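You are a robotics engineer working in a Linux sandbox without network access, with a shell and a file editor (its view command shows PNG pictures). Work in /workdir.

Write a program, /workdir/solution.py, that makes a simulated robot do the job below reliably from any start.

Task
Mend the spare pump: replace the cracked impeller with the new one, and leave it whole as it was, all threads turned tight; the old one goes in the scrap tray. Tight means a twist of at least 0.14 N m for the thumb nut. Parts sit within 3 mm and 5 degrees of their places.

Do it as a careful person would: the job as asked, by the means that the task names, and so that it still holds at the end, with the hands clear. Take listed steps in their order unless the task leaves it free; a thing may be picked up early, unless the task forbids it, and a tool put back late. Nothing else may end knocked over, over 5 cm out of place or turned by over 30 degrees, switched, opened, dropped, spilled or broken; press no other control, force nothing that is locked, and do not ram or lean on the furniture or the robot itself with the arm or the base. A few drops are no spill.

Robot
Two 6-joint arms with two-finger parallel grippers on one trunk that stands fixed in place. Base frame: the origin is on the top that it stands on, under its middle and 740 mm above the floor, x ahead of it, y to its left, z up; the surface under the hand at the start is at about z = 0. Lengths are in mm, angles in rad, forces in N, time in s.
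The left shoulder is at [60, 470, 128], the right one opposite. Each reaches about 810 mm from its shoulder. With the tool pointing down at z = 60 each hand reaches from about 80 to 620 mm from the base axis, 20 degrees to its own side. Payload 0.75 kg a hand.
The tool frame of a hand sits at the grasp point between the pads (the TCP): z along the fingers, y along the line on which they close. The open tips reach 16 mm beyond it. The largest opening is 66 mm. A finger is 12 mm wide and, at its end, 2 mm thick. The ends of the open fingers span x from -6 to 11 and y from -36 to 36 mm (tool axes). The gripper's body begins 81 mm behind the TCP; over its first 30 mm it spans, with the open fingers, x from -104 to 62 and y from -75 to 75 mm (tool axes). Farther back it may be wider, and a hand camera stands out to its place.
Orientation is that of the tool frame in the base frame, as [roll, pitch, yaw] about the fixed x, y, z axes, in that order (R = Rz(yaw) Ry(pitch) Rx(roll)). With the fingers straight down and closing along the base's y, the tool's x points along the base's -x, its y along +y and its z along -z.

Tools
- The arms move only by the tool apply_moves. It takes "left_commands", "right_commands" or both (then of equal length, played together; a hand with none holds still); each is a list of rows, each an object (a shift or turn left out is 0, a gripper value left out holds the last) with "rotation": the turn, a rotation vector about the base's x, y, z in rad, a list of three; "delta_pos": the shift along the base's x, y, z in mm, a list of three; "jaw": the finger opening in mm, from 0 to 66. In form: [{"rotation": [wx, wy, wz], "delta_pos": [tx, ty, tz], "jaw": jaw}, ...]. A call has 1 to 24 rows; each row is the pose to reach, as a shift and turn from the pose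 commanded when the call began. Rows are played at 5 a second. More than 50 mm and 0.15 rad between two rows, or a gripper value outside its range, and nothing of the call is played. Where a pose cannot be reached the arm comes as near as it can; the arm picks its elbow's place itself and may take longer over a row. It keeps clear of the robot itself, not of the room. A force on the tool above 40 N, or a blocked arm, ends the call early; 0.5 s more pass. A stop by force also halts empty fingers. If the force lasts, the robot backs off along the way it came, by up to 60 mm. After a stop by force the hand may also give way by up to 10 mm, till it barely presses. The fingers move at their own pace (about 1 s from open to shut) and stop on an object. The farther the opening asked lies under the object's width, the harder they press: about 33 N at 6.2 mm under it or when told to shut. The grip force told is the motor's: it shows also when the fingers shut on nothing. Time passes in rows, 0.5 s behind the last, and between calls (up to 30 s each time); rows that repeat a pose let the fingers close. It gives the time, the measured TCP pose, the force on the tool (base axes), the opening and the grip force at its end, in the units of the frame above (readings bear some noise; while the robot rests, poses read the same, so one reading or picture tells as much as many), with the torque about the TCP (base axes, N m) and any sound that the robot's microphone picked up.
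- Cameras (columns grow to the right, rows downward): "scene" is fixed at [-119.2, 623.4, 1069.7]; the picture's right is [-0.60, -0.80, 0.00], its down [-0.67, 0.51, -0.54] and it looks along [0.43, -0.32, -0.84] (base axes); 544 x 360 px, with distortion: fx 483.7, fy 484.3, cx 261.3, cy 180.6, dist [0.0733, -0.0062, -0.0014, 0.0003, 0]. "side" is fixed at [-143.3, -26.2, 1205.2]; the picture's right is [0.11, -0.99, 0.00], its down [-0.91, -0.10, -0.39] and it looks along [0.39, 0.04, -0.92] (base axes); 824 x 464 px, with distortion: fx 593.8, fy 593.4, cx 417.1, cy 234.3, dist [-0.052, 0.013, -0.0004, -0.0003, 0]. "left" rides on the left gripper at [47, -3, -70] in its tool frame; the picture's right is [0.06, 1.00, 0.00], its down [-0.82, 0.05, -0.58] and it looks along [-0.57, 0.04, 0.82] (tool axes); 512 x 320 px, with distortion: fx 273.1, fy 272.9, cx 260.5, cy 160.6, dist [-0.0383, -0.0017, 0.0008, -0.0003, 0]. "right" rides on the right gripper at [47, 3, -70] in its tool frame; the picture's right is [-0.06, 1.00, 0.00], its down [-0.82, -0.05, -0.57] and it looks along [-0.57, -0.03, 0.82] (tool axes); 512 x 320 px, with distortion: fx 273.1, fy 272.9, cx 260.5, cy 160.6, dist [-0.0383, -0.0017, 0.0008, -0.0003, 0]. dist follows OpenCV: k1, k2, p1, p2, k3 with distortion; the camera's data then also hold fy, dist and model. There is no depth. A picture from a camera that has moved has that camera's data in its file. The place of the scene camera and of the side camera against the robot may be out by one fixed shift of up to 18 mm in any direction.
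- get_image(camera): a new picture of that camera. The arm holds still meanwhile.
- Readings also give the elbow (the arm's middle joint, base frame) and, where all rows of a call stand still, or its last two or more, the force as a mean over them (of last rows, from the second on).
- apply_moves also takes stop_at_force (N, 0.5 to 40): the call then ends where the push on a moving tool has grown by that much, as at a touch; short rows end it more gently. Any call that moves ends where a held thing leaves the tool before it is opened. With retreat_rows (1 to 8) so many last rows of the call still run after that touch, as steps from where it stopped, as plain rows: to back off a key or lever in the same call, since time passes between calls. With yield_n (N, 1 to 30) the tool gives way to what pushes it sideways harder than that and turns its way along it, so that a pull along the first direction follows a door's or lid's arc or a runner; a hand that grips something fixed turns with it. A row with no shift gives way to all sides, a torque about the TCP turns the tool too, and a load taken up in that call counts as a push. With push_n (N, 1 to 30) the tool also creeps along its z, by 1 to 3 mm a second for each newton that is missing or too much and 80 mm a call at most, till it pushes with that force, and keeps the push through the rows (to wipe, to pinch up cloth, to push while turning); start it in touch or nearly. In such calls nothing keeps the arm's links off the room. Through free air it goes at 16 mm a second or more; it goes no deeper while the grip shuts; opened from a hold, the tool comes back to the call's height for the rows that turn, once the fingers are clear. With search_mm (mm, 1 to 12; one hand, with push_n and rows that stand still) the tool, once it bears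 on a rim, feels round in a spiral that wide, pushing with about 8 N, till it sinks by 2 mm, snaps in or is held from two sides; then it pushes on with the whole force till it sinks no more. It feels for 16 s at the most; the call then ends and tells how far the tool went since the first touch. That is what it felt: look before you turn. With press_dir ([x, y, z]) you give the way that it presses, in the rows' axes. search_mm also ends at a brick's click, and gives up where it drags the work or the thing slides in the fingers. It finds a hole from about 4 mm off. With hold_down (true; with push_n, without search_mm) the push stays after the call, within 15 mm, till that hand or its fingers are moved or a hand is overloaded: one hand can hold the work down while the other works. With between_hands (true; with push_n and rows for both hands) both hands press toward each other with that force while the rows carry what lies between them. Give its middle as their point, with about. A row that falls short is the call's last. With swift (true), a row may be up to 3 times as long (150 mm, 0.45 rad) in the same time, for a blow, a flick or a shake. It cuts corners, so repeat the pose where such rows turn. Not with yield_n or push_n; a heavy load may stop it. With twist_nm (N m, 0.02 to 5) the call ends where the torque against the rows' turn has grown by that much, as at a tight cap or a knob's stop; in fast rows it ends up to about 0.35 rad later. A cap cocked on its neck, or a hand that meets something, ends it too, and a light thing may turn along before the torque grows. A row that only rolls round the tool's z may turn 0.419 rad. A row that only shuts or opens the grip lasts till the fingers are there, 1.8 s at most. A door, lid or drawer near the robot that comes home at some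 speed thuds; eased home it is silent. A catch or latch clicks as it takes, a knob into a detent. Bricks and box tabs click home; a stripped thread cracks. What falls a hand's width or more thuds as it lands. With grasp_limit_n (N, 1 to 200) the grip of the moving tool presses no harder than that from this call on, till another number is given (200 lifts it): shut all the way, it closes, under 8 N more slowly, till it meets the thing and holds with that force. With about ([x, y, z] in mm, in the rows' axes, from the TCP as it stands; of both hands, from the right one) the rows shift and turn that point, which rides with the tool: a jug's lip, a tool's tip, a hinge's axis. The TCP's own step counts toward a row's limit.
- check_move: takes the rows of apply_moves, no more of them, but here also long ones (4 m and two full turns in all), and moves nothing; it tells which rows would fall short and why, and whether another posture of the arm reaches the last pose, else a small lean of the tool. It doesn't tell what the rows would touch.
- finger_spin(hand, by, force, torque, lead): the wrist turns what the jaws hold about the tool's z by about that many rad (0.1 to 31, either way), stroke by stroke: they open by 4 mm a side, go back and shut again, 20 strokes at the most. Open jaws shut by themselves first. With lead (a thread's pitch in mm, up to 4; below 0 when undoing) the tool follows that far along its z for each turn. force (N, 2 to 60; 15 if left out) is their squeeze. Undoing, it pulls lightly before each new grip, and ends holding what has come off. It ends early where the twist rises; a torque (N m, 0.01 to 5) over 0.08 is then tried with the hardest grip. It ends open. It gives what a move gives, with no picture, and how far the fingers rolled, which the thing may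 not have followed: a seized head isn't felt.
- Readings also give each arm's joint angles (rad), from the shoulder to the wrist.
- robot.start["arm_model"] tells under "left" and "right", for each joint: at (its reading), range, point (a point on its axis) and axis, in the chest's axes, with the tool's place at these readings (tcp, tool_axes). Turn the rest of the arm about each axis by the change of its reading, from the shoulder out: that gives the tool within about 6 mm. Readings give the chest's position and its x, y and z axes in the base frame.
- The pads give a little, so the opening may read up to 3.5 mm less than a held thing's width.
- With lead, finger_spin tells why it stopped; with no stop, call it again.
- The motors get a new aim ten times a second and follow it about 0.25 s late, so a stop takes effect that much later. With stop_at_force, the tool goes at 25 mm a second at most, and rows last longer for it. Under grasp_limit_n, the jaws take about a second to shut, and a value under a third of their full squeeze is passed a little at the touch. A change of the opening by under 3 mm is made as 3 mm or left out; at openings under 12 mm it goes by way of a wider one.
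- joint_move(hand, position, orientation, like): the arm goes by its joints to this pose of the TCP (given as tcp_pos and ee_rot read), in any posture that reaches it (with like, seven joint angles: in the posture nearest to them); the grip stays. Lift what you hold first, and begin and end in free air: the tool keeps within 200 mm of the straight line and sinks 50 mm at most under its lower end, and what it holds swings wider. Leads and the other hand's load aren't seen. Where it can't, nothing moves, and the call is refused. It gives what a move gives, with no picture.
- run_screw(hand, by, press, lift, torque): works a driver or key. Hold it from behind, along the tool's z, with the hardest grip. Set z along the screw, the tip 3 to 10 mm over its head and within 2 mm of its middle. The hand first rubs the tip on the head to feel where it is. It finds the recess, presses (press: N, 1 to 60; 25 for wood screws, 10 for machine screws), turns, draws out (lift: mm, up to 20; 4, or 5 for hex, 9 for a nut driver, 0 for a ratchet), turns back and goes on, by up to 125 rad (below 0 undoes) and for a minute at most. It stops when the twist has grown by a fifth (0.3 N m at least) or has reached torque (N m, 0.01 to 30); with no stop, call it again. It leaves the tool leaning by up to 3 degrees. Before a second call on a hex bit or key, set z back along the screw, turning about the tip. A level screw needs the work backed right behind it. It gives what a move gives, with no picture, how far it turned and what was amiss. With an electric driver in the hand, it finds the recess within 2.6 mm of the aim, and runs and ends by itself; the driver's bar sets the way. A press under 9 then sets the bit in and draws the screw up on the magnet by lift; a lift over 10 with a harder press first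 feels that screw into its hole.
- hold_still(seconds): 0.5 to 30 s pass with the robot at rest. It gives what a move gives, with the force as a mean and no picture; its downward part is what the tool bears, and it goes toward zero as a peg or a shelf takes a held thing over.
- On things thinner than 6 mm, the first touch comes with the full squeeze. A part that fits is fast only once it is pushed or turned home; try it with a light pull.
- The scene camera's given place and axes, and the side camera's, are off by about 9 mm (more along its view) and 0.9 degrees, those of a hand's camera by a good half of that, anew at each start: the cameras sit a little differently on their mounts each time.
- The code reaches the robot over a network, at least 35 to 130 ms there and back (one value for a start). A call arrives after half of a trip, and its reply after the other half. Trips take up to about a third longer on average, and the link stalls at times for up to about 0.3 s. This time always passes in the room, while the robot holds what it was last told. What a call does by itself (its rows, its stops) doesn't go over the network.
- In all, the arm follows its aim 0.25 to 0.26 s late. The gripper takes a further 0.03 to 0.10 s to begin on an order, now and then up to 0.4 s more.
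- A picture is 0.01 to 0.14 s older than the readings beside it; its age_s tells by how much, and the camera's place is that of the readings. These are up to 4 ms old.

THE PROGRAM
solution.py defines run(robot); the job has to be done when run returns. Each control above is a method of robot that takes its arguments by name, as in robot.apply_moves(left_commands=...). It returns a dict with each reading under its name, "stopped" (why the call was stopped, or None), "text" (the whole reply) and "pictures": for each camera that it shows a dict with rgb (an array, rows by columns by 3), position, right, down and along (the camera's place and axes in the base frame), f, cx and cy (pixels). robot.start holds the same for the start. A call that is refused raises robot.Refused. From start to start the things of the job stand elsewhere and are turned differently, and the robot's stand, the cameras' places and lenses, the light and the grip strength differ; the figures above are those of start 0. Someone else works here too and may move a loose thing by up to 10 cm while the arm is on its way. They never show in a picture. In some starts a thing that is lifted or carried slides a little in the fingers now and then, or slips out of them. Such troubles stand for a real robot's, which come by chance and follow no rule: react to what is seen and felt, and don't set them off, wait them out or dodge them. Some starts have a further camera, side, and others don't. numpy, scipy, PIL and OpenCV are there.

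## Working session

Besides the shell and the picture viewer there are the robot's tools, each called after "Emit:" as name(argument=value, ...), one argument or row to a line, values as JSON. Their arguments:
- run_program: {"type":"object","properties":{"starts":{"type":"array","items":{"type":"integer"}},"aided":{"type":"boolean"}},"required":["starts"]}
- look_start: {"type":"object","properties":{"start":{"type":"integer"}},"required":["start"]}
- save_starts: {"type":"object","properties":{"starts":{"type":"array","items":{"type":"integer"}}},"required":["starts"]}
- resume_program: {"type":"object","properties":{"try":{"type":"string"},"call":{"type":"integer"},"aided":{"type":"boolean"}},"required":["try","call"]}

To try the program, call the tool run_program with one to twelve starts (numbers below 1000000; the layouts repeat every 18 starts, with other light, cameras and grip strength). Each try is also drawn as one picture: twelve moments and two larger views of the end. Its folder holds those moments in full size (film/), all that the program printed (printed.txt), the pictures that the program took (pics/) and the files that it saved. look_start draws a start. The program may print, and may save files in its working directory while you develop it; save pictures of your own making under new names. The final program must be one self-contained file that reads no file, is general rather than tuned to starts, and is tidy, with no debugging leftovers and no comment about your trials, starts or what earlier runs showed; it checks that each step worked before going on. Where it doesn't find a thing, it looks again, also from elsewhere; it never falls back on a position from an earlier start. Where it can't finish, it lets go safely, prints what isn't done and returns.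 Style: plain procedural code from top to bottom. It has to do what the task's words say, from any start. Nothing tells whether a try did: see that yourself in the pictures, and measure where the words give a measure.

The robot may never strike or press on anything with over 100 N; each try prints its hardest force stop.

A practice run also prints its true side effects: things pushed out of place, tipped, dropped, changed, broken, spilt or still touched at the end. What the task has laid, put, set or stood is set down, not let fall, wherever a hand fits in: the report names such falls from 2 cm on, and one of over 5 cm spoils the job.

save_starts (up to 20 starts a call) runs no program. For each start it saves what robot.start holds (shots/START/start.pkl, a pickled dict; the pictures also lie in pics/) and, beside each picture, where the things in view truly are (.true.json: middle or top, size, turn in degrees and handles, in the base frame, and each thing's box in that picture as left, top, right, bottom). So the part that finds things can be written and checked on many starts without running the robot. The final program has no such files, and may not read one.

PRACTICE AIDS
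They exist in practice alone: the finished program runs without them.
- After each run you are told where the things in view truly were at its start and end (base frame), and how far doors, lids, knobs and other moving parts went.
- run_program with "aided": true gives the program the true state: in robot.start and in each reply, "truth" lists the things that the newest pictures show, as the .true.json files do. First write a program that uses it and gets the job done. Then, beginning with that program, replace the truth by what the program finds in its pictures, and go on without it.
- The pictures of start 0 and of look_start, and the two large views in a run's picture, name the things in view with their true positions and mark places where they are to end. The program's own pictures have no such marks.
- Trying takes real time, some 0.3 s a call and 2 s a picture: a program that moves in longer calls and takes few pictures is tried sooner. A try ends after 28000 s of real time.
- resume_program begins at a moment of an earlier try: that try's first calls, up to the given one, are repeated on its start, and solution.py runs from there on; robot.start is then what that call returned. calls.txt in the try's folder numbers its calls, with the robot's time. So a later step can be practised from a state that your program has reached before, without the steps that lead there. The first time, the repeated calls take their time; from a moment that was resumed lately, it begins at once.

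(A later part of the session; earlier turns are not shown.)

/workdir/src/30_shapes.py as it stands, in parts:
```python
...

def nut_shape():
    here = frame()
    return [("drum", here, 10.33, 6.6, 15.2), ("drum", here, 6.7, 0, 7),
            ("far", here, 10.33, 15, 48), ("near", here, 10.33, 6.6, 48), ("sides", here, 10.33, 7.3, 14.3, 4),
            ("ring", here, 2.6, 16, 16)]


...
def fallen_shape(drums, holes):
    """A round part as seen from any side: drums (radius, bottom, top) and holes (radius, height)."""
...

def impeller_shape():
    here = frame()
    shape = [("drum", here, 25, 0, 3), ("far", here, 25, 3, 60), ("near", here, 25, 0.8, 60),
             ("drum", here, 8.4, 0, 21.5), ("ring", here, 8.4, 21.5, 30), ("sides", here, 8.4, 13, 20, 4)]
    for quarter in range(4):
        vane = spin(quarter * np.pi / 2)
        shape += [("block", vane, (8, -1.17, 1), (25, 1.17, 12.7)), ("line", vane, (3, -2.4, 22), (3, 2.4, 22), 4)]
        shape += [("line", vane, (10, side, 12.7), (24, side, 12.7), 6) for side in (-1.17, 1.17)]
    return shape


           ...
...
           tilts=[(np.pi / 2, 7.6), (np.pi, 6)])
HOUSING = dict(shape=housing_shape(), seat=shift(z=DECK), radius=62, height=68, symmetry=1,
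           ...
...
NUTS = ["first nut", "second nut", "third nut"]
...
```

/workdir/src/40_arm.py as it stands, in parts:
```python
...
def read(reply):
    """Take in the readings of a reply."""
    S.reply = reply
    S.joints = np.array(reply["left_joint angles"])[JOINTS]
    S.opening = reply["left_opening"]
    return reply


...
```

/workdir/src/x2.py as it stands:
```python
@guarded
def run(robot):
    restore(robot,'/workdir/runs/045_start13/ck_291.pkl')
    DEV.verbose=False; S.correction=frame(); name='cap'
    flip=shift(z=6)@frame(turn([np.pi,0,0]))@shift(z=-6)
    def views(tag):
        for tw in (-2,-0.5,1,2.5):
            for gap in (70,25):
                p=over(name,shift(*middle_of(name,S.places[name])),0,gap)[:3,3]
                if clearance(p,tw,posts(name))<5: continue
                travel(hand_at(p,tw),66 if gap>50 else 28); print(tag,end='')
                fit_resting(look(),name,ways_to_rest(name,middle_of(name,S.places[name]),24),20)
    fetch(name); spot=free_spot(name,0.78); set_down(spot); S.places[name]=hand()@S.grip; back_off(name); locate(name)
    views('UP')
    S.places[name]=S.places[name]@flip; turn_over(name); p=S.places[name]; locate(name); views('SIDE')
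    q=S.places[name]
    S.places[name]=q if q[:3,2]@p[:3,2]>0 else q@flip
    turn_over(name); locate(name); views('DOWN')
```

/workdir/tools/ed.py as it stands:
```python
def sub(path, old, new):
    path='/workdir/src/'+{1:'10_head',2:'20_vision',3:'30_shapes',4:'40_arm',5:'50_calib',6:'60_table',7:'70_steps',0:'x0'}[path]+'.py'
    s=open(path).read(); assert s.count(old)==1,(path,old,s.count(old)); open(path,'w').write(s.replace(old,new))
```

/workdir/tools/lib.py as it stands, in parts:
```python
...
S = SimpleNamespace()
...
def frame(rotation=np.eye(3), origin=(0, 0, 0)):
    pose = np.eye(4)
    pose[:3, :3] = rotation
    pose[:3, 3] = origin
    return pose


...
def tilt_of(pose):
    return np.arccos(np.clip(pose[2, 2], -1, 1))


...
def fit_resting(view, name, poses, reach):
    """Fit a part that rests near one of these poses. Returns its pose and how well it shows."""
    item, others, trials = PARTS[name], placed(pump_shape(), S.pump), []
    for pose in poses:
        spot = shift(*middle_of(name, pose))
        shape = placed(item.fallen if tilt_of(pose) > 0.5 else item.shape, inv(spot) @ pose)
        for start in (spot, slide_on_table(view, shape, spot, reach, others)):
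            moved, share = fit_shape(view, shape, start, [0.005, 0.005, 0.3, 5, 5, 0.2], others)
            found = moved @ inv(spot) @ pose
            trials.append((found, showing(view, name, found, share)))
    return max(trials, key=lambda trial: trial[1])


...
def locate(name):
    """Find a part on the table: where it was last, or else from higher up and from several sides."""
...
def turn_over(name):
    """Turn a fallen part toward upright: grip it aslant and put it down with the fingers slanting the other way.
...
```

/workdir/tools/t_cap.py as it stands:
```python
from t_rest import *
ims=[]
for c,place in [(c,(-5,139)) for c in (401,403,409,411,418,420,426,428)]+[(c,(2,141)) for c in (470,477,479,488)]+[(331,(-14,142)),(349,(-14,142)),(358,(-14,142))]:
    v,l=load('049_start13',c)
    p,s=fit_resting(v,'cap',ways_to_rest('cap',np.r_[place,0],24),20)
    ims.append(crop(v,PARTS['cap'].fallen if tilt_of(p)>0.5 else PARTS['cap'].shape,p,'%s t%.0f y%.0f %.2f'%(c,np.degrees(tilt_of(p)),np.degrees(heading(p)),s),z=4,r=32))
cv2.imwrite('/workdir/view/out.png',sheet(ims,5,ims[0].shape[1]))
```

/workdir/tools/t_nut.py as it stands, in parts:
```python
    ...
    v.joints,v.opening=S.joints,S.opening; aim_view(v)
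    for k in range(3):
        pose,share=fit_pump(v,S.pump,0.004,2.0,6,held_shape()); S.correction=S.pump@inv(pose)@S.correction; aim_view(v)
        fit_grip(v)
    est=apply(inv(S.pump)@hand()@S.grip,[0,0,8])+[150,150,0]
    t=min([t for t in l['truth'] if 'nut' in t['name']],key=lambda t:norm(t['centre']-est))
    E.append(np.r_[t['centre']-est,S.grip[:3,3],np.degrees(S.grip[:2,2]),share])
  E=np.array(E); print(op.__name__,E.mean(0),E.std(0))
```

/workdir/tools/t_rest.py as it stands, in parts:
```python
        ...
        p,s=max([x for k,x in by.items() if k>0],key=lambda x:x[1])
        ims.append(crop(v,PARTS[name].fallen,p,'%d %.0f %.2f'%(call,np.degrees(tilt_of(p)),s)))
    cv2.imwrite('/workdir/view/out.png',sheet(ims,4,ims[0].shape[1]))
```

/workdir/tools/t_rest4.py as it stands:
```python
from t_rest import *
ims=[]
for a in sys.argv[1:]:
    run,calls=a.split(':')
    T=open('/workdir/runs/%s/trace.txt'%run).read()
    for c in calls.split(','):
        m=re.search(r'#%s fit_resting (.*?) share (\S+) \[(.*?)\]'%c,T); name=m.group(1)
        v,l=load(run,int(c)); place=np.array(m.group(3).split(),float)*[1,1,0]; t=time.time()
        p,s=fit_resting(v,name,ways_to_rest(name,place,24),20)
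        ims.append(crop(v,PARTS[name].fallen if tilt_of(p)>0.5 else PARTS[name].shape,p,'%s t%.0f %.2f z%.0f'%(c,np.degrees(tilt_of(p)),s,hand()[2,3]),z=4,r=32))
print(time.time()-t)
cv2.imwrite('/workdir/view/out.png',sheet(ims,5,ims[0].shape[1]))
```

View /workdir/view/out.png

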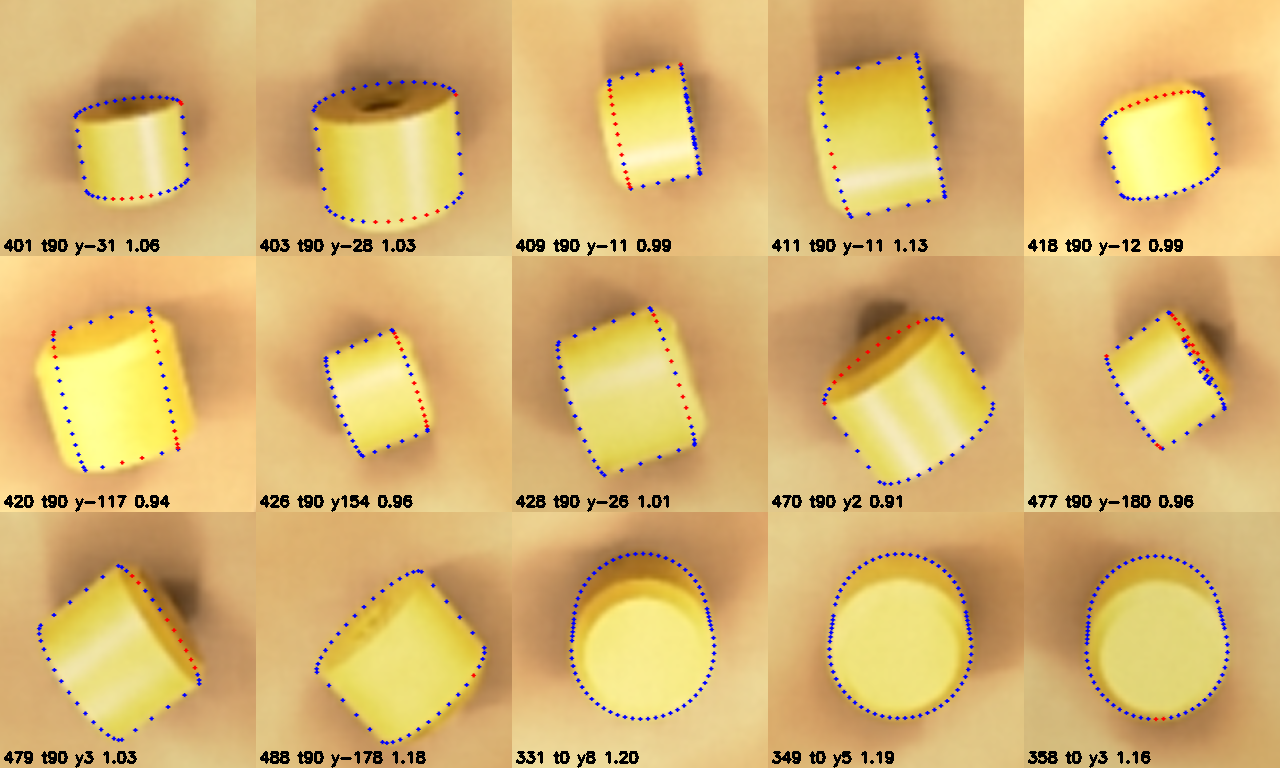

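```bash
cd /workdir/tools && python3 - <<'E'
from ed import sub
s=open('../src/30_shapes.py').read()
a=s.index('def nut_shape'); b=s.index('def impeller_shape')
s=s[:a]+'''def nut_shape(lying=False):
    here = frame()
    shape = [("drum", here, 10.33, 6.6, 15.2), ("drum", here, 6.7, 0, 7),
             ("top", here, 10.33, 15, 48), ("bottom", here, 10.33, 6.6, 48), ("sides", here, 10.33, 7.3, 14.3, 4),
             ("ring", here, 2.6, 16, 16), ("ring", here, 2.6, 0, 16)]
    return shape + [("bottom", here, 6.7, 0, 30), ("sides", here, 6.7, 0.7, 4.5, 3)] * lying


def cap_shape(lying=False):
    here = frame()
    return [("drum", here, 7.58, 0, 10.5), ("bottom", here, 7.58, 0, 56), ("sides", here, 7.58, 1, 9.5, 6 + 4 * lying),
            ("top", here, 6.2, 12, 48) if lying else ("top", here, 7.58, 10, 56)]


'''+s[b:]
open('../src/30_shapes.py','w').write(s)
sub(3,'''           fallen=fallen_shape([(7.58, 0, 10.3)], [(3.5, 0)]), middle=6, bored=False,
           tilts''','''           lying=cap_shape(True), middle=6, bored=False, tilts''')
sub(3,'''           fallen=fallen_shape([(10.33, 6.6, 15.1), (6.7, 0, 6.7)], [(2.6, 0), (2.6, 16)]), middle=11, bored=True,
           tilts''','''           lying=nut_shape(True), middle=11, bored=True, tilts''')
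sub(7,'item.fallen if tilt_of(pose) > 0.5 else item.shape','item.lying if 0.5 < tilt_of(pose) < 2.5 else item.shape')
E
sed -i "s/PARTS\[\(name\|'cap'\)\].fallen if tilt_of(p)>0.5/PARTS[\1].lying if 0.5<tilt_of(p)<2.5/; s/PARTS\[name\].fallen,/PARTS[name].lying,/" t_cap.py t_rest4.py t_rest.py; cd ..; python3 - <<'E'
s=open('src/x2.py').read()
s=s.replace("    views('UP')\n","").replace("; views('SIDE')","")
s=s.replace("""    q=S.places[name]
    S.places[name]=q if q[:3,2]@p[:3,2]>0 else q@flip
    turn_over(name); locate(name); views('DOWN')""","""    for k in range(3):
        q=S.places[name]
        if not 0.5<tilt_of(q)<2.5: break
        S.places[name]=q if q[:3,2]@p[:3,2]>0 else q@flip
        turn_over(name); p=S.places[name]; locate(name)
    views('DOWN')""")
open('src/x2.py','w').write(s)
E
./build.sh src/x2.py; cd tools; OMP_NUM_THREADS=1 python3 t_cap.py; OMP_NUM_THREADS=1 cp ../view/out.png ../view/out2.png; OMP_NUM_THREADS=1 python3 t_rest.py
```

```text
486 {0: 0.41, 50: 1.15, 90: 0.76, 180: 0.31}
535 {0: 0.33, 50: 1.1, 90: 0.87, 180: 0.35}
509 {0: 0.54, 50: 1.11, 90: 0.78, 180: 0.41}
567 {0: 0.54, 50: 1.01, 90: 0.9, 180: 0.35}
602 {0: 0.98, 50: 0.76, 90: 0.77, 180: 1.02}
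604 {0: 0.95, 50: 0.67, 90: 0.74, 180: 1.13}
596 {0: 1.02, 50: 0.63, 90: 0.84, 180: 1.2}
479 {0: 0.64, 50: 1.2, 90: 0.86, 180: 0.4}
```

View /workdir/view/out2.png

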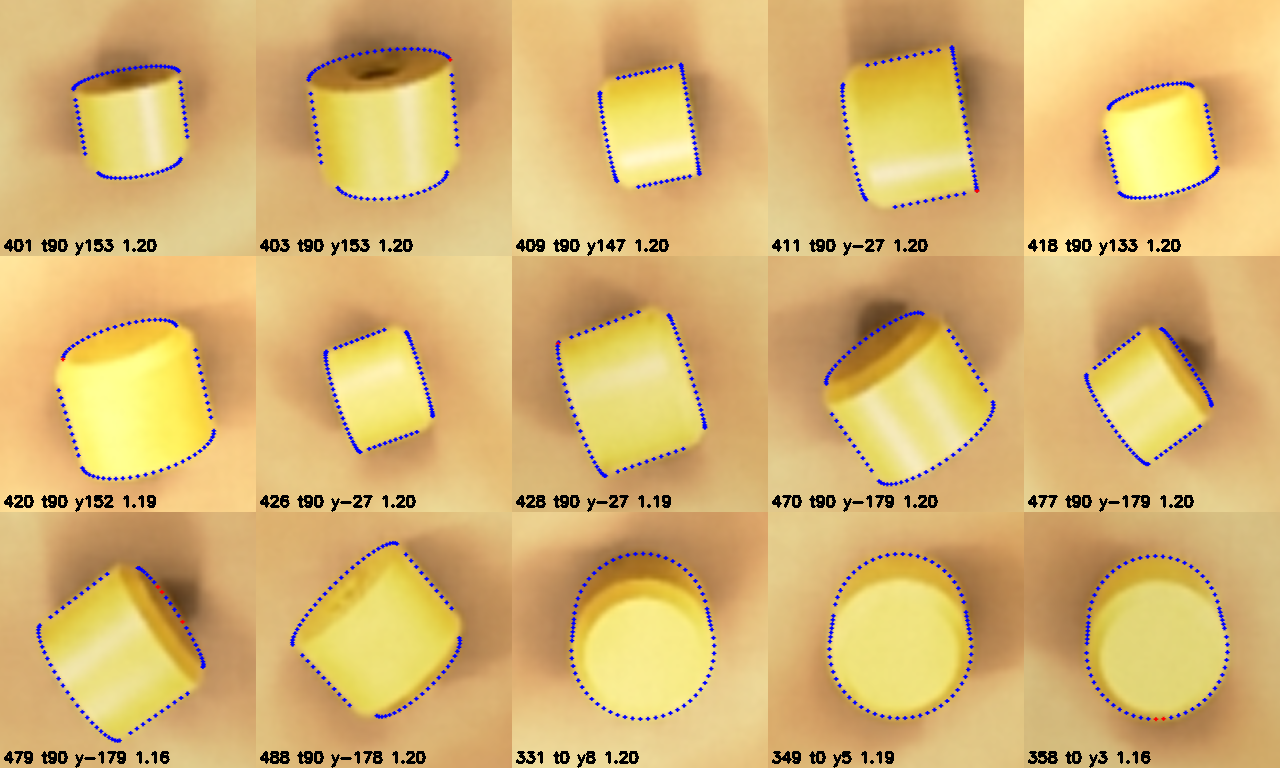

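Emit:
resume_program(
  try="045_start13",
  call=291,
)

```text
start 13: the program ran to its end; ended at 816 s after 178 calls; force stops 0; side effects: none; picture: runs/050_start13/film.png
truly, at the start (base frame, mm): new impeller middle [10.0, 244.0, 11.0], turned 152.0 degrees; pump housing middle [145.0, 150.0, 117.0], turned -90.0 degrees; thumb nut middle [198.0, 150.0, 132.0], turned -90.0 degrees; thumb nut middle [130.0, 194.0, 132.0], turned -90.0 degrees; thumb nut middle [130.0, 106.0, 132.0], turned -90.0 degrees; scrap top [135.0, -70.0, 4.0], turned -90.0 degrees; leaflet middle [387.0, 385.0, 133.0], turned -77.0 degrees
truly, at the end (base frame, mm): new impeller middle [10.0, 244.0, 11.0], turned 152.0 degrees; pump housing middle [324.0, 56.0, 34.0], turned -72.0 degrees; shaft cap middle [7.0, 143.0, 6.0], turned 52.0 degrees; thumb nut middle [177.0, 284.0, 8.0], turned -14.0 degrees; thumb nut middle [262.0, 260.0, 8.0], turned -43.0 degrees; thumb nut middle [223.0, 20.0, 8.0], turned 144.0 degrees; cracked impeller middle [150.0, 150.0, 96.0], turned -90.0 degrees; scrap top [135.0, -70.0, 4.0], turned -90.0 degrees; scrap tray middle [135.0, -70.0, 14.0], turned -90.0 degrees; leaflet middle [387.0, 385.0, 133.0], turned -77.0 degrees
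```

```bash
cd /workdir && grep "^UP\|^SIDE\|^DOWN\|FAILED\|CK\|Error" runs/050_start13/trace.txt | sed 's/  */ /g; s/fit_resting cap //; s/moved.*\] //' | cut -c1-150
```

```text
CK 325 == turn_over cap 
CK 362 == turn_over cap 
CK 398 == turn_over cap 
DOWN #441 share 1.16 [ -7.34 137.13 12. ] tilt 180 yaw 179.3
DOWN #443 share 1.17 [ -7.8 137.09 12.01] tilt 180 yaw -180.0
DOWN #449 share 1.13 [ -6.87 137.66 12. ] tilt 180 yaw 177.3
DOWN #451 share 1.19 [ -7.96 137.7 12. ] tilt 180 yaw -179.7
DOWN #459 share 1.16 [ -8.62 137.24 12.01] tilt 180 yaw -178.0
DOWN #461 share 1.19 [ -8.28 138.95 12. ] tilt 180 yaw 177.3
DOWN #467 share 1.16 [ -8.24 137.56 12. ] tilt 180 yaw -179.8
DOWN #469 share 1.20 [ -8.39 137.27 12.01] tilt 180 yaw -178.5
```

```bash
cd /workdir && wc -l src/*.py && cat src/10_head.py src/20_vision.py
```

```text
   98 src/10_head.py
  184 src/20_vision.py
   93 src/30_shapes.py
  234 src/40_arm.py
  203 src/50_calib.py
  125 src/60_table.py
  702 src/70_steps.py
   59 src/dev.py
   35 src/x0.py
    3 src/x1.py
   20 src/x2.py
   17 src/x3.py
 1773 total
"""Replace the pump's impeller with the left hand, guided by its camera.

Lengths are in mm and angles in rad. Poses are 4x4 matrices in the base frame.
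The frame of each part has its origin on the part's axis, at its underside.
"""
from types import SimpleNamespace

import cv2
import numpy as np
from numpy.linalg import inv, norm
from scipy import ndimage
from scipy.optimize import least_squares
from scipy.spatial.transform import Rotation

# The pump, in its own frame: origin on the table under the shaft, outlet toward -x.
DECK = 83.0
STUD_ANGLES = np.radians([0.0, 115.0, -115.0])
STUD_CIRCLE = 48.0
STUD_TOP = 132.5
NUT_SEAT = 123.7
OVER_ALL = 168.0
PITCH = 0.8
THREAD = 4.9
TIGHT = 0.21

# The hand.
DOWN = np.diag([-1.0, 1.0, -1.0])
TIP = 16.0
JOINTS = [0, 1, 3, 4, 5, 6]
SHAKE = np.array([8.0, 0.0, 0.0, 8.0, 0.0, 25.0]) / 1000
SAG = np.array([0.0, -5.0, -7.0, 0.0, 0.0, 0.0]) / 1000
# Boxes round the fingers, camera, rail and bracket: height over the TCP, back, front, half width.
HAND_BOXES = [(-TIP, -11, 6, 24), (0, -16, 13, 33), (15, -21, 20, 40), (30, -26, 26, 47), (54, -63, 0, 18),
              (66, -24, 24, 76), (81, -35, 108, 24), (140, -35, 35, 35)]

# How far the fingers may slant at the table with the camera, or with the bracket, on the low side.
SLANTS = (0.78, -0.63)

S = SimpleNamespace()


class Failed(Exception):
    """A step did not work and cannot be put right."""


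class Slipped(Failed):
    """The held part has left the fingers."""


# ---------------------------------------------------------------- geometry

def frame(rotation=np.eye(3), origin=(0, 0, 0)):
    pose = np.eye(4)
    pose[:3, :3] = rotation
    pose[:3, 3] = origin
    return pose


def shift(x=0.0, y=0.0, z=0.0):
    return frame(origin=(x, y, z))


def turn(vector):
    return Rotation.from_rotvec(vector).as_matrix()


def spin(angle):
    return frame(turn([0, 0, angle]))


def rotvec(matrix):
    return Rotation.from_matrix(matrix[:3, :3]).as_rotvec()


def nudge(six):
    return frame(turn(six[:3]), six[3:])


def apply(pose, points):
    return np.asarray(points, float) @ pose[:3, :3].T + pose[:3, 3]


def heading(pose):
    return np.arctan2(pose[1, 0], pose[0, 0])


def wrap(angle, period=2 * np.pi):
    return (angle + period / 2) % period - period / 2


def hand_down(position, yaw):
    """The tool pointing straight down, its camera looking toward the direction yaw."""
    return frame(turn([0, 0, yaw]) @ DOWN, position)


def hand_yaw(pose):
    return np.arctan2(-pose[0, 1], pose[1, 1])


# ---------------------------------------------------------------- pictures

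# Columns: brightness, red against blue ("warm"), green against both.
CHANNELS = np.array([[1 / 3, 1, -0.5], [1 / 3, 0, 1], [1 / 3, -1, -0.5]], np.float32)


def project(view, points):
    """Pixels of points that are given in the camera's frame."""
    depth = np.maximum(points[..., 2], 1.0)
    x, y = points[..., 0] / depth, points[..., 1] / depth
    k1, k2, p1, p2 = view.dist[:4]
    r2 = np.minimum(x * x + y * y, 2.0)
    k = 1 + k1 * r2 + k2 * r2 * r2
    u = x * k + 2 * p1 * x * y + p2 * (r2 + 2 * x * x)
    v = y * k + p1 * (r2 + 2 * y * y) + 2 * p2 * x * y
    return np.stack([u, v], -1) * view.focal + view.centre


def pixels(view, points):
    return project(view, apply(inv(view.pose), points))


def sample(image, uv, outside=None):
    """Values of an image at an array of pixels of any shape."""
    flat = uv.reshape(-1, 2).astype(np.float32)
    grid = np.resize(flat, (len(flat) // 1024 + 1, 1024, 2))
    border = cv2.BORDER_REPLICATE if outside is None else cv2.BORDER_CONSTANT
    values = cv2.remap(image, grid, None, cv2.INTER_LINEAR, borderMode=border, borderValue=outside or 0)
    return values.reshape((-1,) + image.shape[2:])[:len(flat)].reshape(uv.shape[:-1] + image.shape[2:])


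def make_view(picture):
    """A picture, also in the three CHANNELS, with its camera."""
    rgb = cv2.GaussianBlur(picture["rgb"].astype(np.float32), (0, 0), 0.6) + 25
    axes = np.array([picture["right"], picture["down"], picture["along"]]).T
    return SimpleNamespace(
        rgb=rgb, colour=np.log(rgb) @ CHANNELS,
        pose=frame(turn(rotvec(axes)), picture["position"]),
        focal=np.array([picture["f"], picture.get("fy", picture["f"])]),
        centre=np.array([picture["cx"], picture["cy"]]),
        dist=np.array(picture.get("dist", np.zeros(5)), float),
        blind=np.pad(np.zeros(np.array(rgb.shape[:2]) - 6, np.float32), 3, constant_values=1))


# ---------------------------------------------------------------- fitting shapes to pictures
# A shape is a list of items (kind, pose, sizes...). "drum" and "block" are solids that hide
# what lies behind them; the other kinds are edges that should show in a picture: a "line", a
# cylinder's "sides", a "ring", its "near" or "far" half, or the half that outlines a "top" or "bottom".

def placed(shape, pose):
    return [(item[0], pose @ item[1]) + item[2:] for item in shape]


def solids(shape):
    return [item for item in shape if item[0] in ("drum", "block")]


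def hidden(points, eye, shape):
    """Which of the points the solids of a shape hide from the eye."""
    out = np.zeros(len(points), bool)
    for kind, pose, *size in solids(shape):
        local = inv(pose)
        start = apply(local, eye)
        ray = apply(local, points) - start
        length = norm(ray, axis=1)
        ray = ray / length[:, None] + 1e-9
        if kind == "drum":
            radius, bottom, top = size
            a = ray[:, 0] ** 2 + ray[:, 1] ** 2
            b = ray[:, :2] @ start[:2]
            root = np.sqrt(np.maximum(b * b - a * (start[:2] @ start[:2] - (radius - 0.15) ** 2), 0))
            ends = (np.array([[bottom + 0.1], [top - 0.1]]) - start[2]) / ray[:, 2]
            enter = np.maximum((-b - root) / a, ends.min(0))
            leave = np.minimum((-b + root) / a, ends.max(0))
        else:
            ends = (np.array([np.add(size[0], 0.1), np.add(size[1], -0.1)])[:, None] - start) / ray
            enter, leave = ends.min(0).max(1), ends.max(0).min(1)
        out |= (leave > np.maximum(enter, 0)) & (enter < length - 0.6)
    return out


def outline(shape, eye):
    """Points along the edges of a shape as seen from the eye, and the edges' directions there."""
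    points, directions = [np.zeros((0, 3))], [np.zeros((0, 3))]
    for kind, pose, *size in shape:
        if kind in ("drum", "block"):
            continue
        x, y, z = apply(inv(pose), eye)
        steps = (np.arange(size[-1]) + 0.5) / size[-1]
        if kind == "line":
            start, end = np.array(size[:2], float)
            along = start + steps[:, None] * (end - start)
            way = np.tile((end - start) / norm(end - start), (len(steps), 1))
        elif kind == "sides":
            radius, bottom, top = size[:3]
            if np.hypot(x, y) < 1.3 * radius:
                continue
            angle = np.repeat(np.arctan2(y, x) + np.array([1, -1]) * np.arccos(radius / np.hypot(x, y)), len(steps))
            along = np.c_[radius * np.cos(angle), radius * np.sin(angle), np.tile(bottom + steps * (top - bottom), 2)]
            way = np.tile([0.0, 0.0, 1.0], (len(angle), 1))
        else:
            radius, height = size[:2]
            angle = 2 * np.pi * steps
            near = x * np.cos(angle) + y * np.sin(angle) > radius
            halves = {"ring": near | ~near, "near": near, "far": ~near,
                      "top": near ^ (z > height), "bottom": near ^ (z < height)}
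            angle = angle[halves[kind]]
            along = np.c_[radius * np.cos(angle), radius * np.sin(angle), np.full(len(angle), height)]
            way = np.c_[-np.sin(angle), np.cos(angle), np.zeros(len(angle))]
        points.append(apply(pose, along))
        directions.append(way @ pose[:3, :3].T)
    return np.vstack(points), np.vstack(directions)


def edges_in_view(view, shape, pose, others=()):
    """The edge points of a shape that the camera can see, their pixels and their normals."""
    to_camera = inv(view.pose) @ pose
    eye = inv(to_camera)[:3, 3]
    points, directions = outline(shape, eye)
    uv = project(view, apply(to_camera, points))
    along = project(view, apply(to_camera, points + 0.1 * directions)) - uv
    normal = along[:, ::-1] * [1, -1] / (norm(along, axis=1)[:, None] + 1e-9)
    seen = sample(view.blind, uv, 1) < 0.1
    seen[seen] = ~hidden(points[seen], eye, list(shape) + placed(others, inv(pose)))
    return points[seen], uv[seen], normal[seen]


def edge_offsets(view, uv, normal, reach):
    """For each point, how far along its normal the picture has steps in colour (inf: none)."""
    steps = np.arange(-reach - 1.5, reach + 1.51, 0.5)
    line = uv[:, None] + normal[:, None] * steps[:, None]
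    aside = (normal[:, ::-1] * [1, -1])[:, None]
    profile = np.mean([sample(view.rgb, line + k * aside) for k in (-1, 0, 1)], 0)
    profile = profile / profile.mean(1)[:, None] @ CHANNELS
    slope = norm(profile[:, 4:] - profile[:, :-4], axis=2) / 2
    before, here, after = slope[:, :-2], slope[:, 1:-1], slope[:, 2:]
    peak = (here >= before) & (here > after) & (here > 0.03) & (here > 0.3 * slope.max(1)[:, None])
    offset = steps[3:-3] + 0.25 * (before - after) / np.minimum(before - 2 * here + after, -1e-9)
    return np.where(peak, offset, np.inf)


def slide_onto_edges(view, shape, pose, reach, others=()):
    """The pose shifted across the view to where the shape's outline meets the most contrast."""
    points, uv, normal = edges_in_view(view, shape, pose, others)
    if len(points) < 10:
        return pose
    keep = slice(None, None, len(points) // 200 + 1)
    grid = np.linspace(-reach, reach, 2 * int(reach / 1.5) + 1)
    moves = np.stack(np.meshgrid(grid, grid), -1).reshape(-1, 2)
    at, across = uv[keep, None] + moves, 1.5 * normal[keep, None]
    smooth = cv2.GaussianBlur(view.colour, (0, 0), 1.0)
    contrast = norm(sample(smooth, at + across) - sample(smooth, at - across), axis=2)
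    best = moves[(np.minimum(contrast, 0.3) * (1 - sample(view.blind, at, 1))).mean(0).argmax()]
    depth = np.median(apply(inv(view.pose) @ pose, points)[:, 2])
    return shift(*view.pose[:3, :2] @ (best * depth / view.focal)) @ pose


def fit_shape(view, shape, pose, slack, others=(), reaches=(6, 4, 3, 2), prior=None):
    """Fit a shape's pose to the picture's edges, held to the prior by the six slacks.

    Returns the pose and the share of the shape's visible edges that the picture shows.
    """
    prior = pose if prior is None else prior
    stiffness = 1 / np.square(slack)
    to_camera = inv(view.pose)
    for reach in reaches:
        points, uv, normal = edges_in_view(view, shape, pose, others)
        if len(points) < 12:
            return pose, 0.0
        offsets = edge_offsets(view, uv, normal, reach)
        for _ in range(4):
            now = project(view, apply(to_camera @ pose, points))
            gaps = offsets - ((now - uv) * normal).sum(1)[:, None]
            gap = np.clip(gaps[np.arange(len(gaps)), np.abs(gaps).argmin(1)], -99, 99)
            weight = (np.abs(gap) < reach) / (1 + (3 * gap / reach) ** 2)
            slope = np.stack([((project(view, apply(to_camera @ pose @ nudge(e), points)) - now) * normal).sum(1)
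                              for e in np.eye(6) * 1e-4], 1) / 1e-4
            off = inv(prior) @ pose
            pull = stiffness * np.r_[rotvec(off), off[:3, 3]]
            pose = pose @ nudge(np.linalg.solve(slope.T @ (slope * weight[:, None]) + np.diag(stiffness),
                                                slope.T @ (weight * gap) - pull))
    return pose, float(np.mean(np.abs(gap) < 1.0))
```

```bash
cd /workdir && cat src/30_shapes.py src/40_arm.py
```

```text
# ---------------------------------------------------------------- the shapes of the things

def stud_pose(index, height=0.0):
    return spin(STUD_ANGLES[index]) @ shift(STUD_CIRCLE, 0, height)


def stand_shape():
    here = frame()
    shape = [("drum", here, 57.5, 75, DECK), ("block", here, (-50, -30, 17), (30, 30, 72)),
             ("far", here, 57.5, DECK, 100), ("near", here, 57.5, 75, 100),
             ("ring", here, 34.07, DECK, 60), ("ring", here, 31.3, DECK, 60)]
    for index in range(3):
        stud = stud_pose(index)
        shape += [("drum", stud, 2.3, DECK, 132), ("sides", stud, 2.34, 86, 120, 10), ("near", stud, 2.34, DECK, 8),
                  ("sides", stud, 2.5, 125, 131, 3), ("far", stud, 2.5, 131.8, 8)]
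    for quarter in range(4):
        side = spin(quarter * np.pi / 2)
        shape += [("line", side, (74.6, -73, 17), (74.6, 73, 17), 24),
                  ("ring", side @ shift(61.7, 61.7), 4.2, 19.5, 12)]
    return shape


def housing_shape():
    here = frame()
    outlet = frame(turn([0, -np.pi / 2, 0]), (0, 0, 17))
    shape = [("drum", here, 35, 0, 39.3), ("drum", here, 12.1, 39, 67.8), ("drum", outlet, 11, 0, 63),
             ("ring", here, 35, 38.8, 60), ("near", here, 35, 0, 60), ("sides", here, 35, 3, 37, 8),
             ("ring", here, 9.3, 67.8, 24), ("sides", outlet, 10.6, 38, 54, 6)]
    for index in range(3):
        boss = stud_pose(index)
        shape += [("drum", boss, 7.82, 0, 40.1), ("block", boss, (-16, -3, 0), (-4, 3, 38)),
                  ("sides", boss, 7.82, 3, 38, 8), ("near", boss, 7.82, 0, 16), ("far", boss, 7.82, 40.1, 20),
                  ("ring", boss, 3.6, 40.1, 10)]
    return shape


def nut_shape(lying=False):
    here = frame()
    shape = [("drum", here, 10.33, 6.6, 15.2), ("drum", here, 6.7, 0, 7),
             ("top", here, 10.33, 15, 48), ("bottom", here, 10.33, 6.6, 48), ("sides", here, 10.33, 7.3, 14.3, 4),
             ("ring", here, 2.6, 16, 16), ("ring", here, 2.6, 0, 16)]
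    return shape + [("bottom", here, 6.7, 0, 30), ("sides", here, 6.7, 0.7, 4.5, 3)] * lying


def cap_shape(lying=False):
    here = frame()
    return [("drum", here, 7.58, 0, 10.5), ("bottom", here, 7.58, 0, 56), ("sides", here, 7.58, 1, 9.5, 6 + 4 * lying),
            ("top", here, 6.2, 12, 48) if lying else ("top", here, 7.58, 10, 56)]


def impeller_shape():
    here = frame()
    shape = [("drum", here, 25, 0, 3), ("far", here, 25, 3, 60), ("near", here, 25, 0.8, 60),
             ("drum", here, 8.4, 0, 21.5), ("ring", here, 8.4, 21.5, 30), ("sides", here, 8.4, 13, 20, 4)]
    for quarter in range(4):
        vane = spin(quarter * np.pi / 2)
        shape += [("block", vane, (8, -1.17, 1), (25, 1.17, 12.7)), ("line", vane, (3, -2.4, 22), (3, 2.4, 22), 4)]
        shape += [("line", vane, (10, side, 12.7), (24, side, 12.7), 6) for side in (-1.17, 1.17)]
    return shape


# For each part: its seat on the pump, its size and symmetry; the TCP's height over its underside in the grip, its
# width there and the opening to come with; how far over its seat it meets its stud or shaft, how far over it
# a light push leaves it, and the push that takes it home. The small parts may come to lie at one of their tilts
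# (angle, height of the point that is meant for the pads).
IMPELLER = dict(shape=impeller_shape(), seat=shift(z=85), radius=25, height=22, symmetry=4,
                grip=30, width=15.3, jaw=30, entry=28.5, rest=17.5, push=35, tilts=[])
CAP = dict(shape=cap_shape(), seat=shift(z=107.6), radius=8, height=12, symmetry=60,
           grip=17.5, width=13.7, jaw=28, entry=5.9, rest=1.5, push=30,
           lying=cap_shape(True), middle=6, bored=False, tilts=[(np.pi / 2, 7.6), (np.pi, 6)])
HOUSING = dict(shape=housing_shape(), seat=shift(z=DECK), radius=62, height=68, symmetry=1,
               grip=63, width=22.7, jaw=38, entry=49.5, rest=1.5, push=13, tilts=[])
NUT = dict(shape=nut_shape(), radius=11, height=16, symmetry=60,
           grip=22, width=19.4, jaw=31, entry=8.8, rest=THREAD, push=10,
           lying=nut_shape(True), middle=11, bored=True, tilts=[(0.88, 12.1), (np.pi / 2, 10.3), (np.pi, 5)])
NUTS = ["first nut", "second nut", "third nut"]
PARTS = {name: SimpleNamespace(**values) for name, values in [
    ("old impeller", IMPELLER), ("new impeller", IMPELLER), ("cap", CAP), ("housing", HOUSING),
    *[(name, dict(NUT, seat=stud_pose(index, NUT_SEAT))) for index, name in enumerate(NUTS)]]}
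STAND = stand_shape()


def pump_shape(without=None):
    """The stand with the parts that are on it now."""
    return STAND + [item for name, pose in S.fitted.items() if name != without for item in placed(PARTS[name].shape, pose)]


def finger_corners(opening, side):
    """Corners of a finger's outline from the hand camera: outer edge, tip and far edge."""
    corners = np.array([(15.1, 15.4, -15), (9.1, 1.6, TIP), (9.1, 0, TIP), (-0.8, -0.1, TIP), (-12, 3, -15)])
    return (corners + [0, opening / 2, 0]) * [1, side, 1]


# ---------------------------------------------------------------- the arm

def arm(joints):
    """The tool's pose at these joint angles, and its Jacobian (turn first, then shift)."""
    pose, axes, points = shift(*S.chest), [], []
    for angle, index in zip(joints, JOINTS):
        axis = np.array(S.model["axis"][index]) / norm(S.model["axis"][index])
        point = np.array(S.model["point"][index])
        axes.append(pose[:3, :3] @ axis)
        points.append(apply(pose, point))
        rotation = turn(axis * (angle - S.model["at"][index]))
        pose = pose @ frame(rotation, point - rotation @ point)
    pose = pose @ frame(turn(rotvec(np.array(S.model["tool_axes"]).T)), S.model["tcp"])
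    return pose, np.vstack([np.transpose(axes), np.cross(axes, pose[:3, 3] - np.array(points)).T])


def difference(goal, pose):
    return np.r_[rotvec(goal[:3, :3] @ pose[:3, :3].T), goal[:3, 3] - pose[:3, 3]]


def true_pose(joints):
    """Where the tool really is at these joint readings."""
    return S.correction @ arm(joints + S.offsets)[0]


def hand():
    return true_pose(S.joints)


def outward(point):
    """The direction from the shoulder to a point: the hand's yaw with the wrist in mid range."""
    return np.arctan2(point[1] - S.shoulder[1], point[0] - S.shoulder[0])


def hand_at(position, twist):
    """The tool pointing down, with the wrist turned by the twist from mid range."""
    return hand_down(position, outward(position) + twist)


def slanted(pose, slant):
    """An upright pose of the hand, swung about its pads so that the fingers slant away from the camera."""
    pads = shift(2.5, 0, 10)
    return pose @ shift(z=10) @ frame(turn([0, -slant, 0])) @ inv(pads) if slant else pose


def twist_of(pose):
    return wrap(hand_yaw(pose) - outward(pose[:3, 3]))


def joints_for(goal, near=None):
    """The joint readings that put the tool at the goal, or None where it is out of reach."""
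    goal = inv(S.correction) @ goal
    if near is None:
        near = np.array([-outward(goal[:3, 3]), 0.1, 1.7, 0, 1.35, twist_of(goal)])
    joints = near + S.offsets
    for _ in range(25):
        pose, jacobian = arm(joints)
        error = difference(goal, pose)
        if norm(error * [200, 200, 200, 1, 1, 1]) < 0.01:
            joints = joints - S.offsets
            joints[5] = wrap(joints[5])
            return joints if np.all(joints > S.limits[:, 0]) and np.all(joints < S.limits[:, 1]) else None
        step = np.linalg.solve(jacobian, error)
        joints = joints + step * min(1, 0.4 / np.abs(step).max())
    return None


def joints_at(goal):
    joints = joints_for(goal)
    if joints is None:
        raise Failed("a pose is out of the arm's reach")
    return joints


def leaned(goal):
    """The pose with the fingers leaning outward by as little as brings it well into reach."""
    out = outward(goal[:3, 3])
    for angle in np.arange(0, 0.85, 0.04):
        pose = frame(turn([angle * np.sin(out), -angle * np.cos(out), 0]) @ goal[:3, :3], goal[:3, 3])
        joints = joints_for(pose)
        if joints is not None and joints[2] > 0.5:
            return pose
    raise Failed("a pose is out of the arm's reach")


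def read(reply):
    """Take in the readings of a reply."""
    S.reply = reply
    S.joints = np.array(reply["left_joint angles"])[JOINTS]
    S.opening = reply["left_opening"]
    return reply


def has_slipped():
    return S.opening < S.width - 4


def command(rows, aim=None, **options):
    """Play rows that leave the left arm's motors with this aim. Returns why they were stopped, or None."""
    reply = read(S.robot.apply_moves(left_commands=rows, **options))
    stopped = reply["stopped"] or ("out of reach" if "out of reach" in reply["text"] else None)
    if stopped or "push_n" in options:
        S.aim = S.joints
    elif aim is not None:
        S.aim = aim
    if S.held and has_slipped():
        raise Slipped(f"the {S.held} slipped out of the fingers")
    return stopped


def play(path, jaw=None, **options):
    """Move through a list of joint angles: the motors' aim changes by as much as the readings are to."""
    aims = [S.aim]
    for aim in np.array(path) + S.aim - S.joints:
        step, change = difference(arm(aim)[0], arm(aims[-1])[0]), np.abs(aim - aims[-1])
        rows = change[5] / 0.4 if change[:5].max() < 1e-6 else max(norm(step[:3]) / 0.14, norm(step[3:]) / 45)
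        aims += list(np.linspace(aims[-1], aim, int(rows) + 2)[1:])
    for first in range(1, len(aims), 20):
        steps = [difference(arm(aim)[0], arm(S.aim)[0]) for aim in aims[first:first + 20]]
        rows = [{"rotation": step[:3].tolist(), "delta_pos": step[3:].tolist()} for step in steps]
        if jaw is not None:
            rows[0]["jaw"] = jaw
        stopped = command(rows, aims[first + len(rows) - 1], **options)
        if stopped:
            return stopped
    return None


def move(goal, step=30.0, jaw=None, **options):
    """Move the tool in a straight line. Returns why it was stopped, or None."""
    start, end = hand(), joints_at(goal)
    count = int(max(norm(goal[:3, 3] - start[:3, 3]) / step, np.abs(end - S.joints).max() / 0.08)) + 1
    path = []
    for part in np.arange(1, count + 1) / count:
        joints = S.joints + part * (end - S.joints)
        pose = true_pose(joints)
        pose[:3, 3] = start[:3, 3] + part * (goal[:3, 3] - start[:3, 3])
        on_line = joints_for(pose, joints)
        path.append(joints if on_line is None else on_line)
    return play(path, jaw, **options)


def go(goal, step=30.0, jaw=None):
    """Move through free air to within a few millimetres of a pose."""
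    for _ in range(3):
        if move(goal, step, jaw):
            raise Failed("the arm met something on its way")
        error = difference(goal, hand())
        if norm(error[3:]) < 8 and norm(error[:3]) < 0.04:
            return
    raise Failed("the arm does not get where it is sent")


def line_up(goal, depth=TIP, within=0.6):
    """Bring the point this deep along the fingers over its goal.

    Each try ends with the same short way down, so the joints' friction always pulls the same way
    and the arm trails its aim by a known amount.
    """
    target = joints_at(goal)
    away = joint_step(9) + SHAKE
    for attempt in range(9):
        aim = S.joints + (target - S.joints) * (1 if attempt < 2 else 0.7)
        if play([aim + away * part for part in (1, 1, 0.6, 0.3, 0.1, 0)]):
            raise Failed("the arm met something on its way")
        error = difference(goal @ shift(z=depth), hand() @ shift(z=depth))
        if norm(error[3:5]) < within + 0.08 * attempt and abs(error[5]) < 2.5 and norm(error[:3]) < 0.012:
            break
    S.sag, S.aim = SAG, S.joints + SAG - away / 2


def joint_step(rise):
    """The change of the joints that raises the tool by so much."""
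    return np.linalg.solve(arm(S.joints + S.offsets)[1], [0, 0, 0, 0, 0, rise])


def climb(rise, step=10.0, **options):
    """Move straight up, or down if the rise is negative."""
    goal = shift(z=rise) @ hand()
    return move(leaned(goal) if joints_for(goal) is None else goal, step, **options)


def lower_to(height):
    """Creep down to a height of the tool. Returns whether it got there without a touch."""
    for _ in range(6):
        left = hand()[2, 3] - height
        if left < 0.7:
            return True
        if climb(-max(left - 1.5, 0.7 * left, 1.0), 4, stop_at_force=10):
            break
    return hand()[2, 3] - height < 2


def roll(angle, rest=None, **options):
    """Turn the wrist clockwise from above. Given a pose, the other joints are first aimed to come to rest there."""
    wrist = np.eye(6)[5]
    start = S.joints if rest is None else S.joints + (joints_at(rest) + S.sag - S.aim) * (1 - wrist)
    return play([start, start - angle * wrist], **options)


def slacken():
    """Take the push off: aim the motors so that the hand would rest where it is."""
    play([2 * S.joints + S.sag - S.aim])


def set_jaw(opening):
    command([{"jaw": opening}] * 3)
    return S.opening


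def held_shape():
    return placed(PARTS[S.held].shape, hand() @ S.grip) if S.held else []


def look():
    """A picture from the hand camera, with its calibrated pose and the fingers blanked out."""
    view = make_view(S.robot.get_image(camera="left")["pictures"]["left"])
    view.joints, view.opening, view.held = S.joints, S.opening, held_shape()
    return aim_view(view) if S.mount is not None else view


def aim_view(view):
    view.pose = true_pose(view.joints) @ S.mount
    fingers = np.zeros(view.blind.shape, np.uint8)
    for side in (-1, 1):
        corners = project(view, apply(inv(S.mount), finger_corners(view.opening, side)))
        outer = corners[1] + 20 * (corners[0] - corners[1])
        inner = corners[3] + 20 * (corners[4] - corners[3])
        cv2.fillPoly(fingers, [np.round([outer, *corners[1:4], inner]).astype(np.int32)], 1)
    view.fingers = fingers
    view.blind = np.maximum(view.blind, cv2.dilate(fingers, np.ones((7, 7), np.uint8)))
    return view
```

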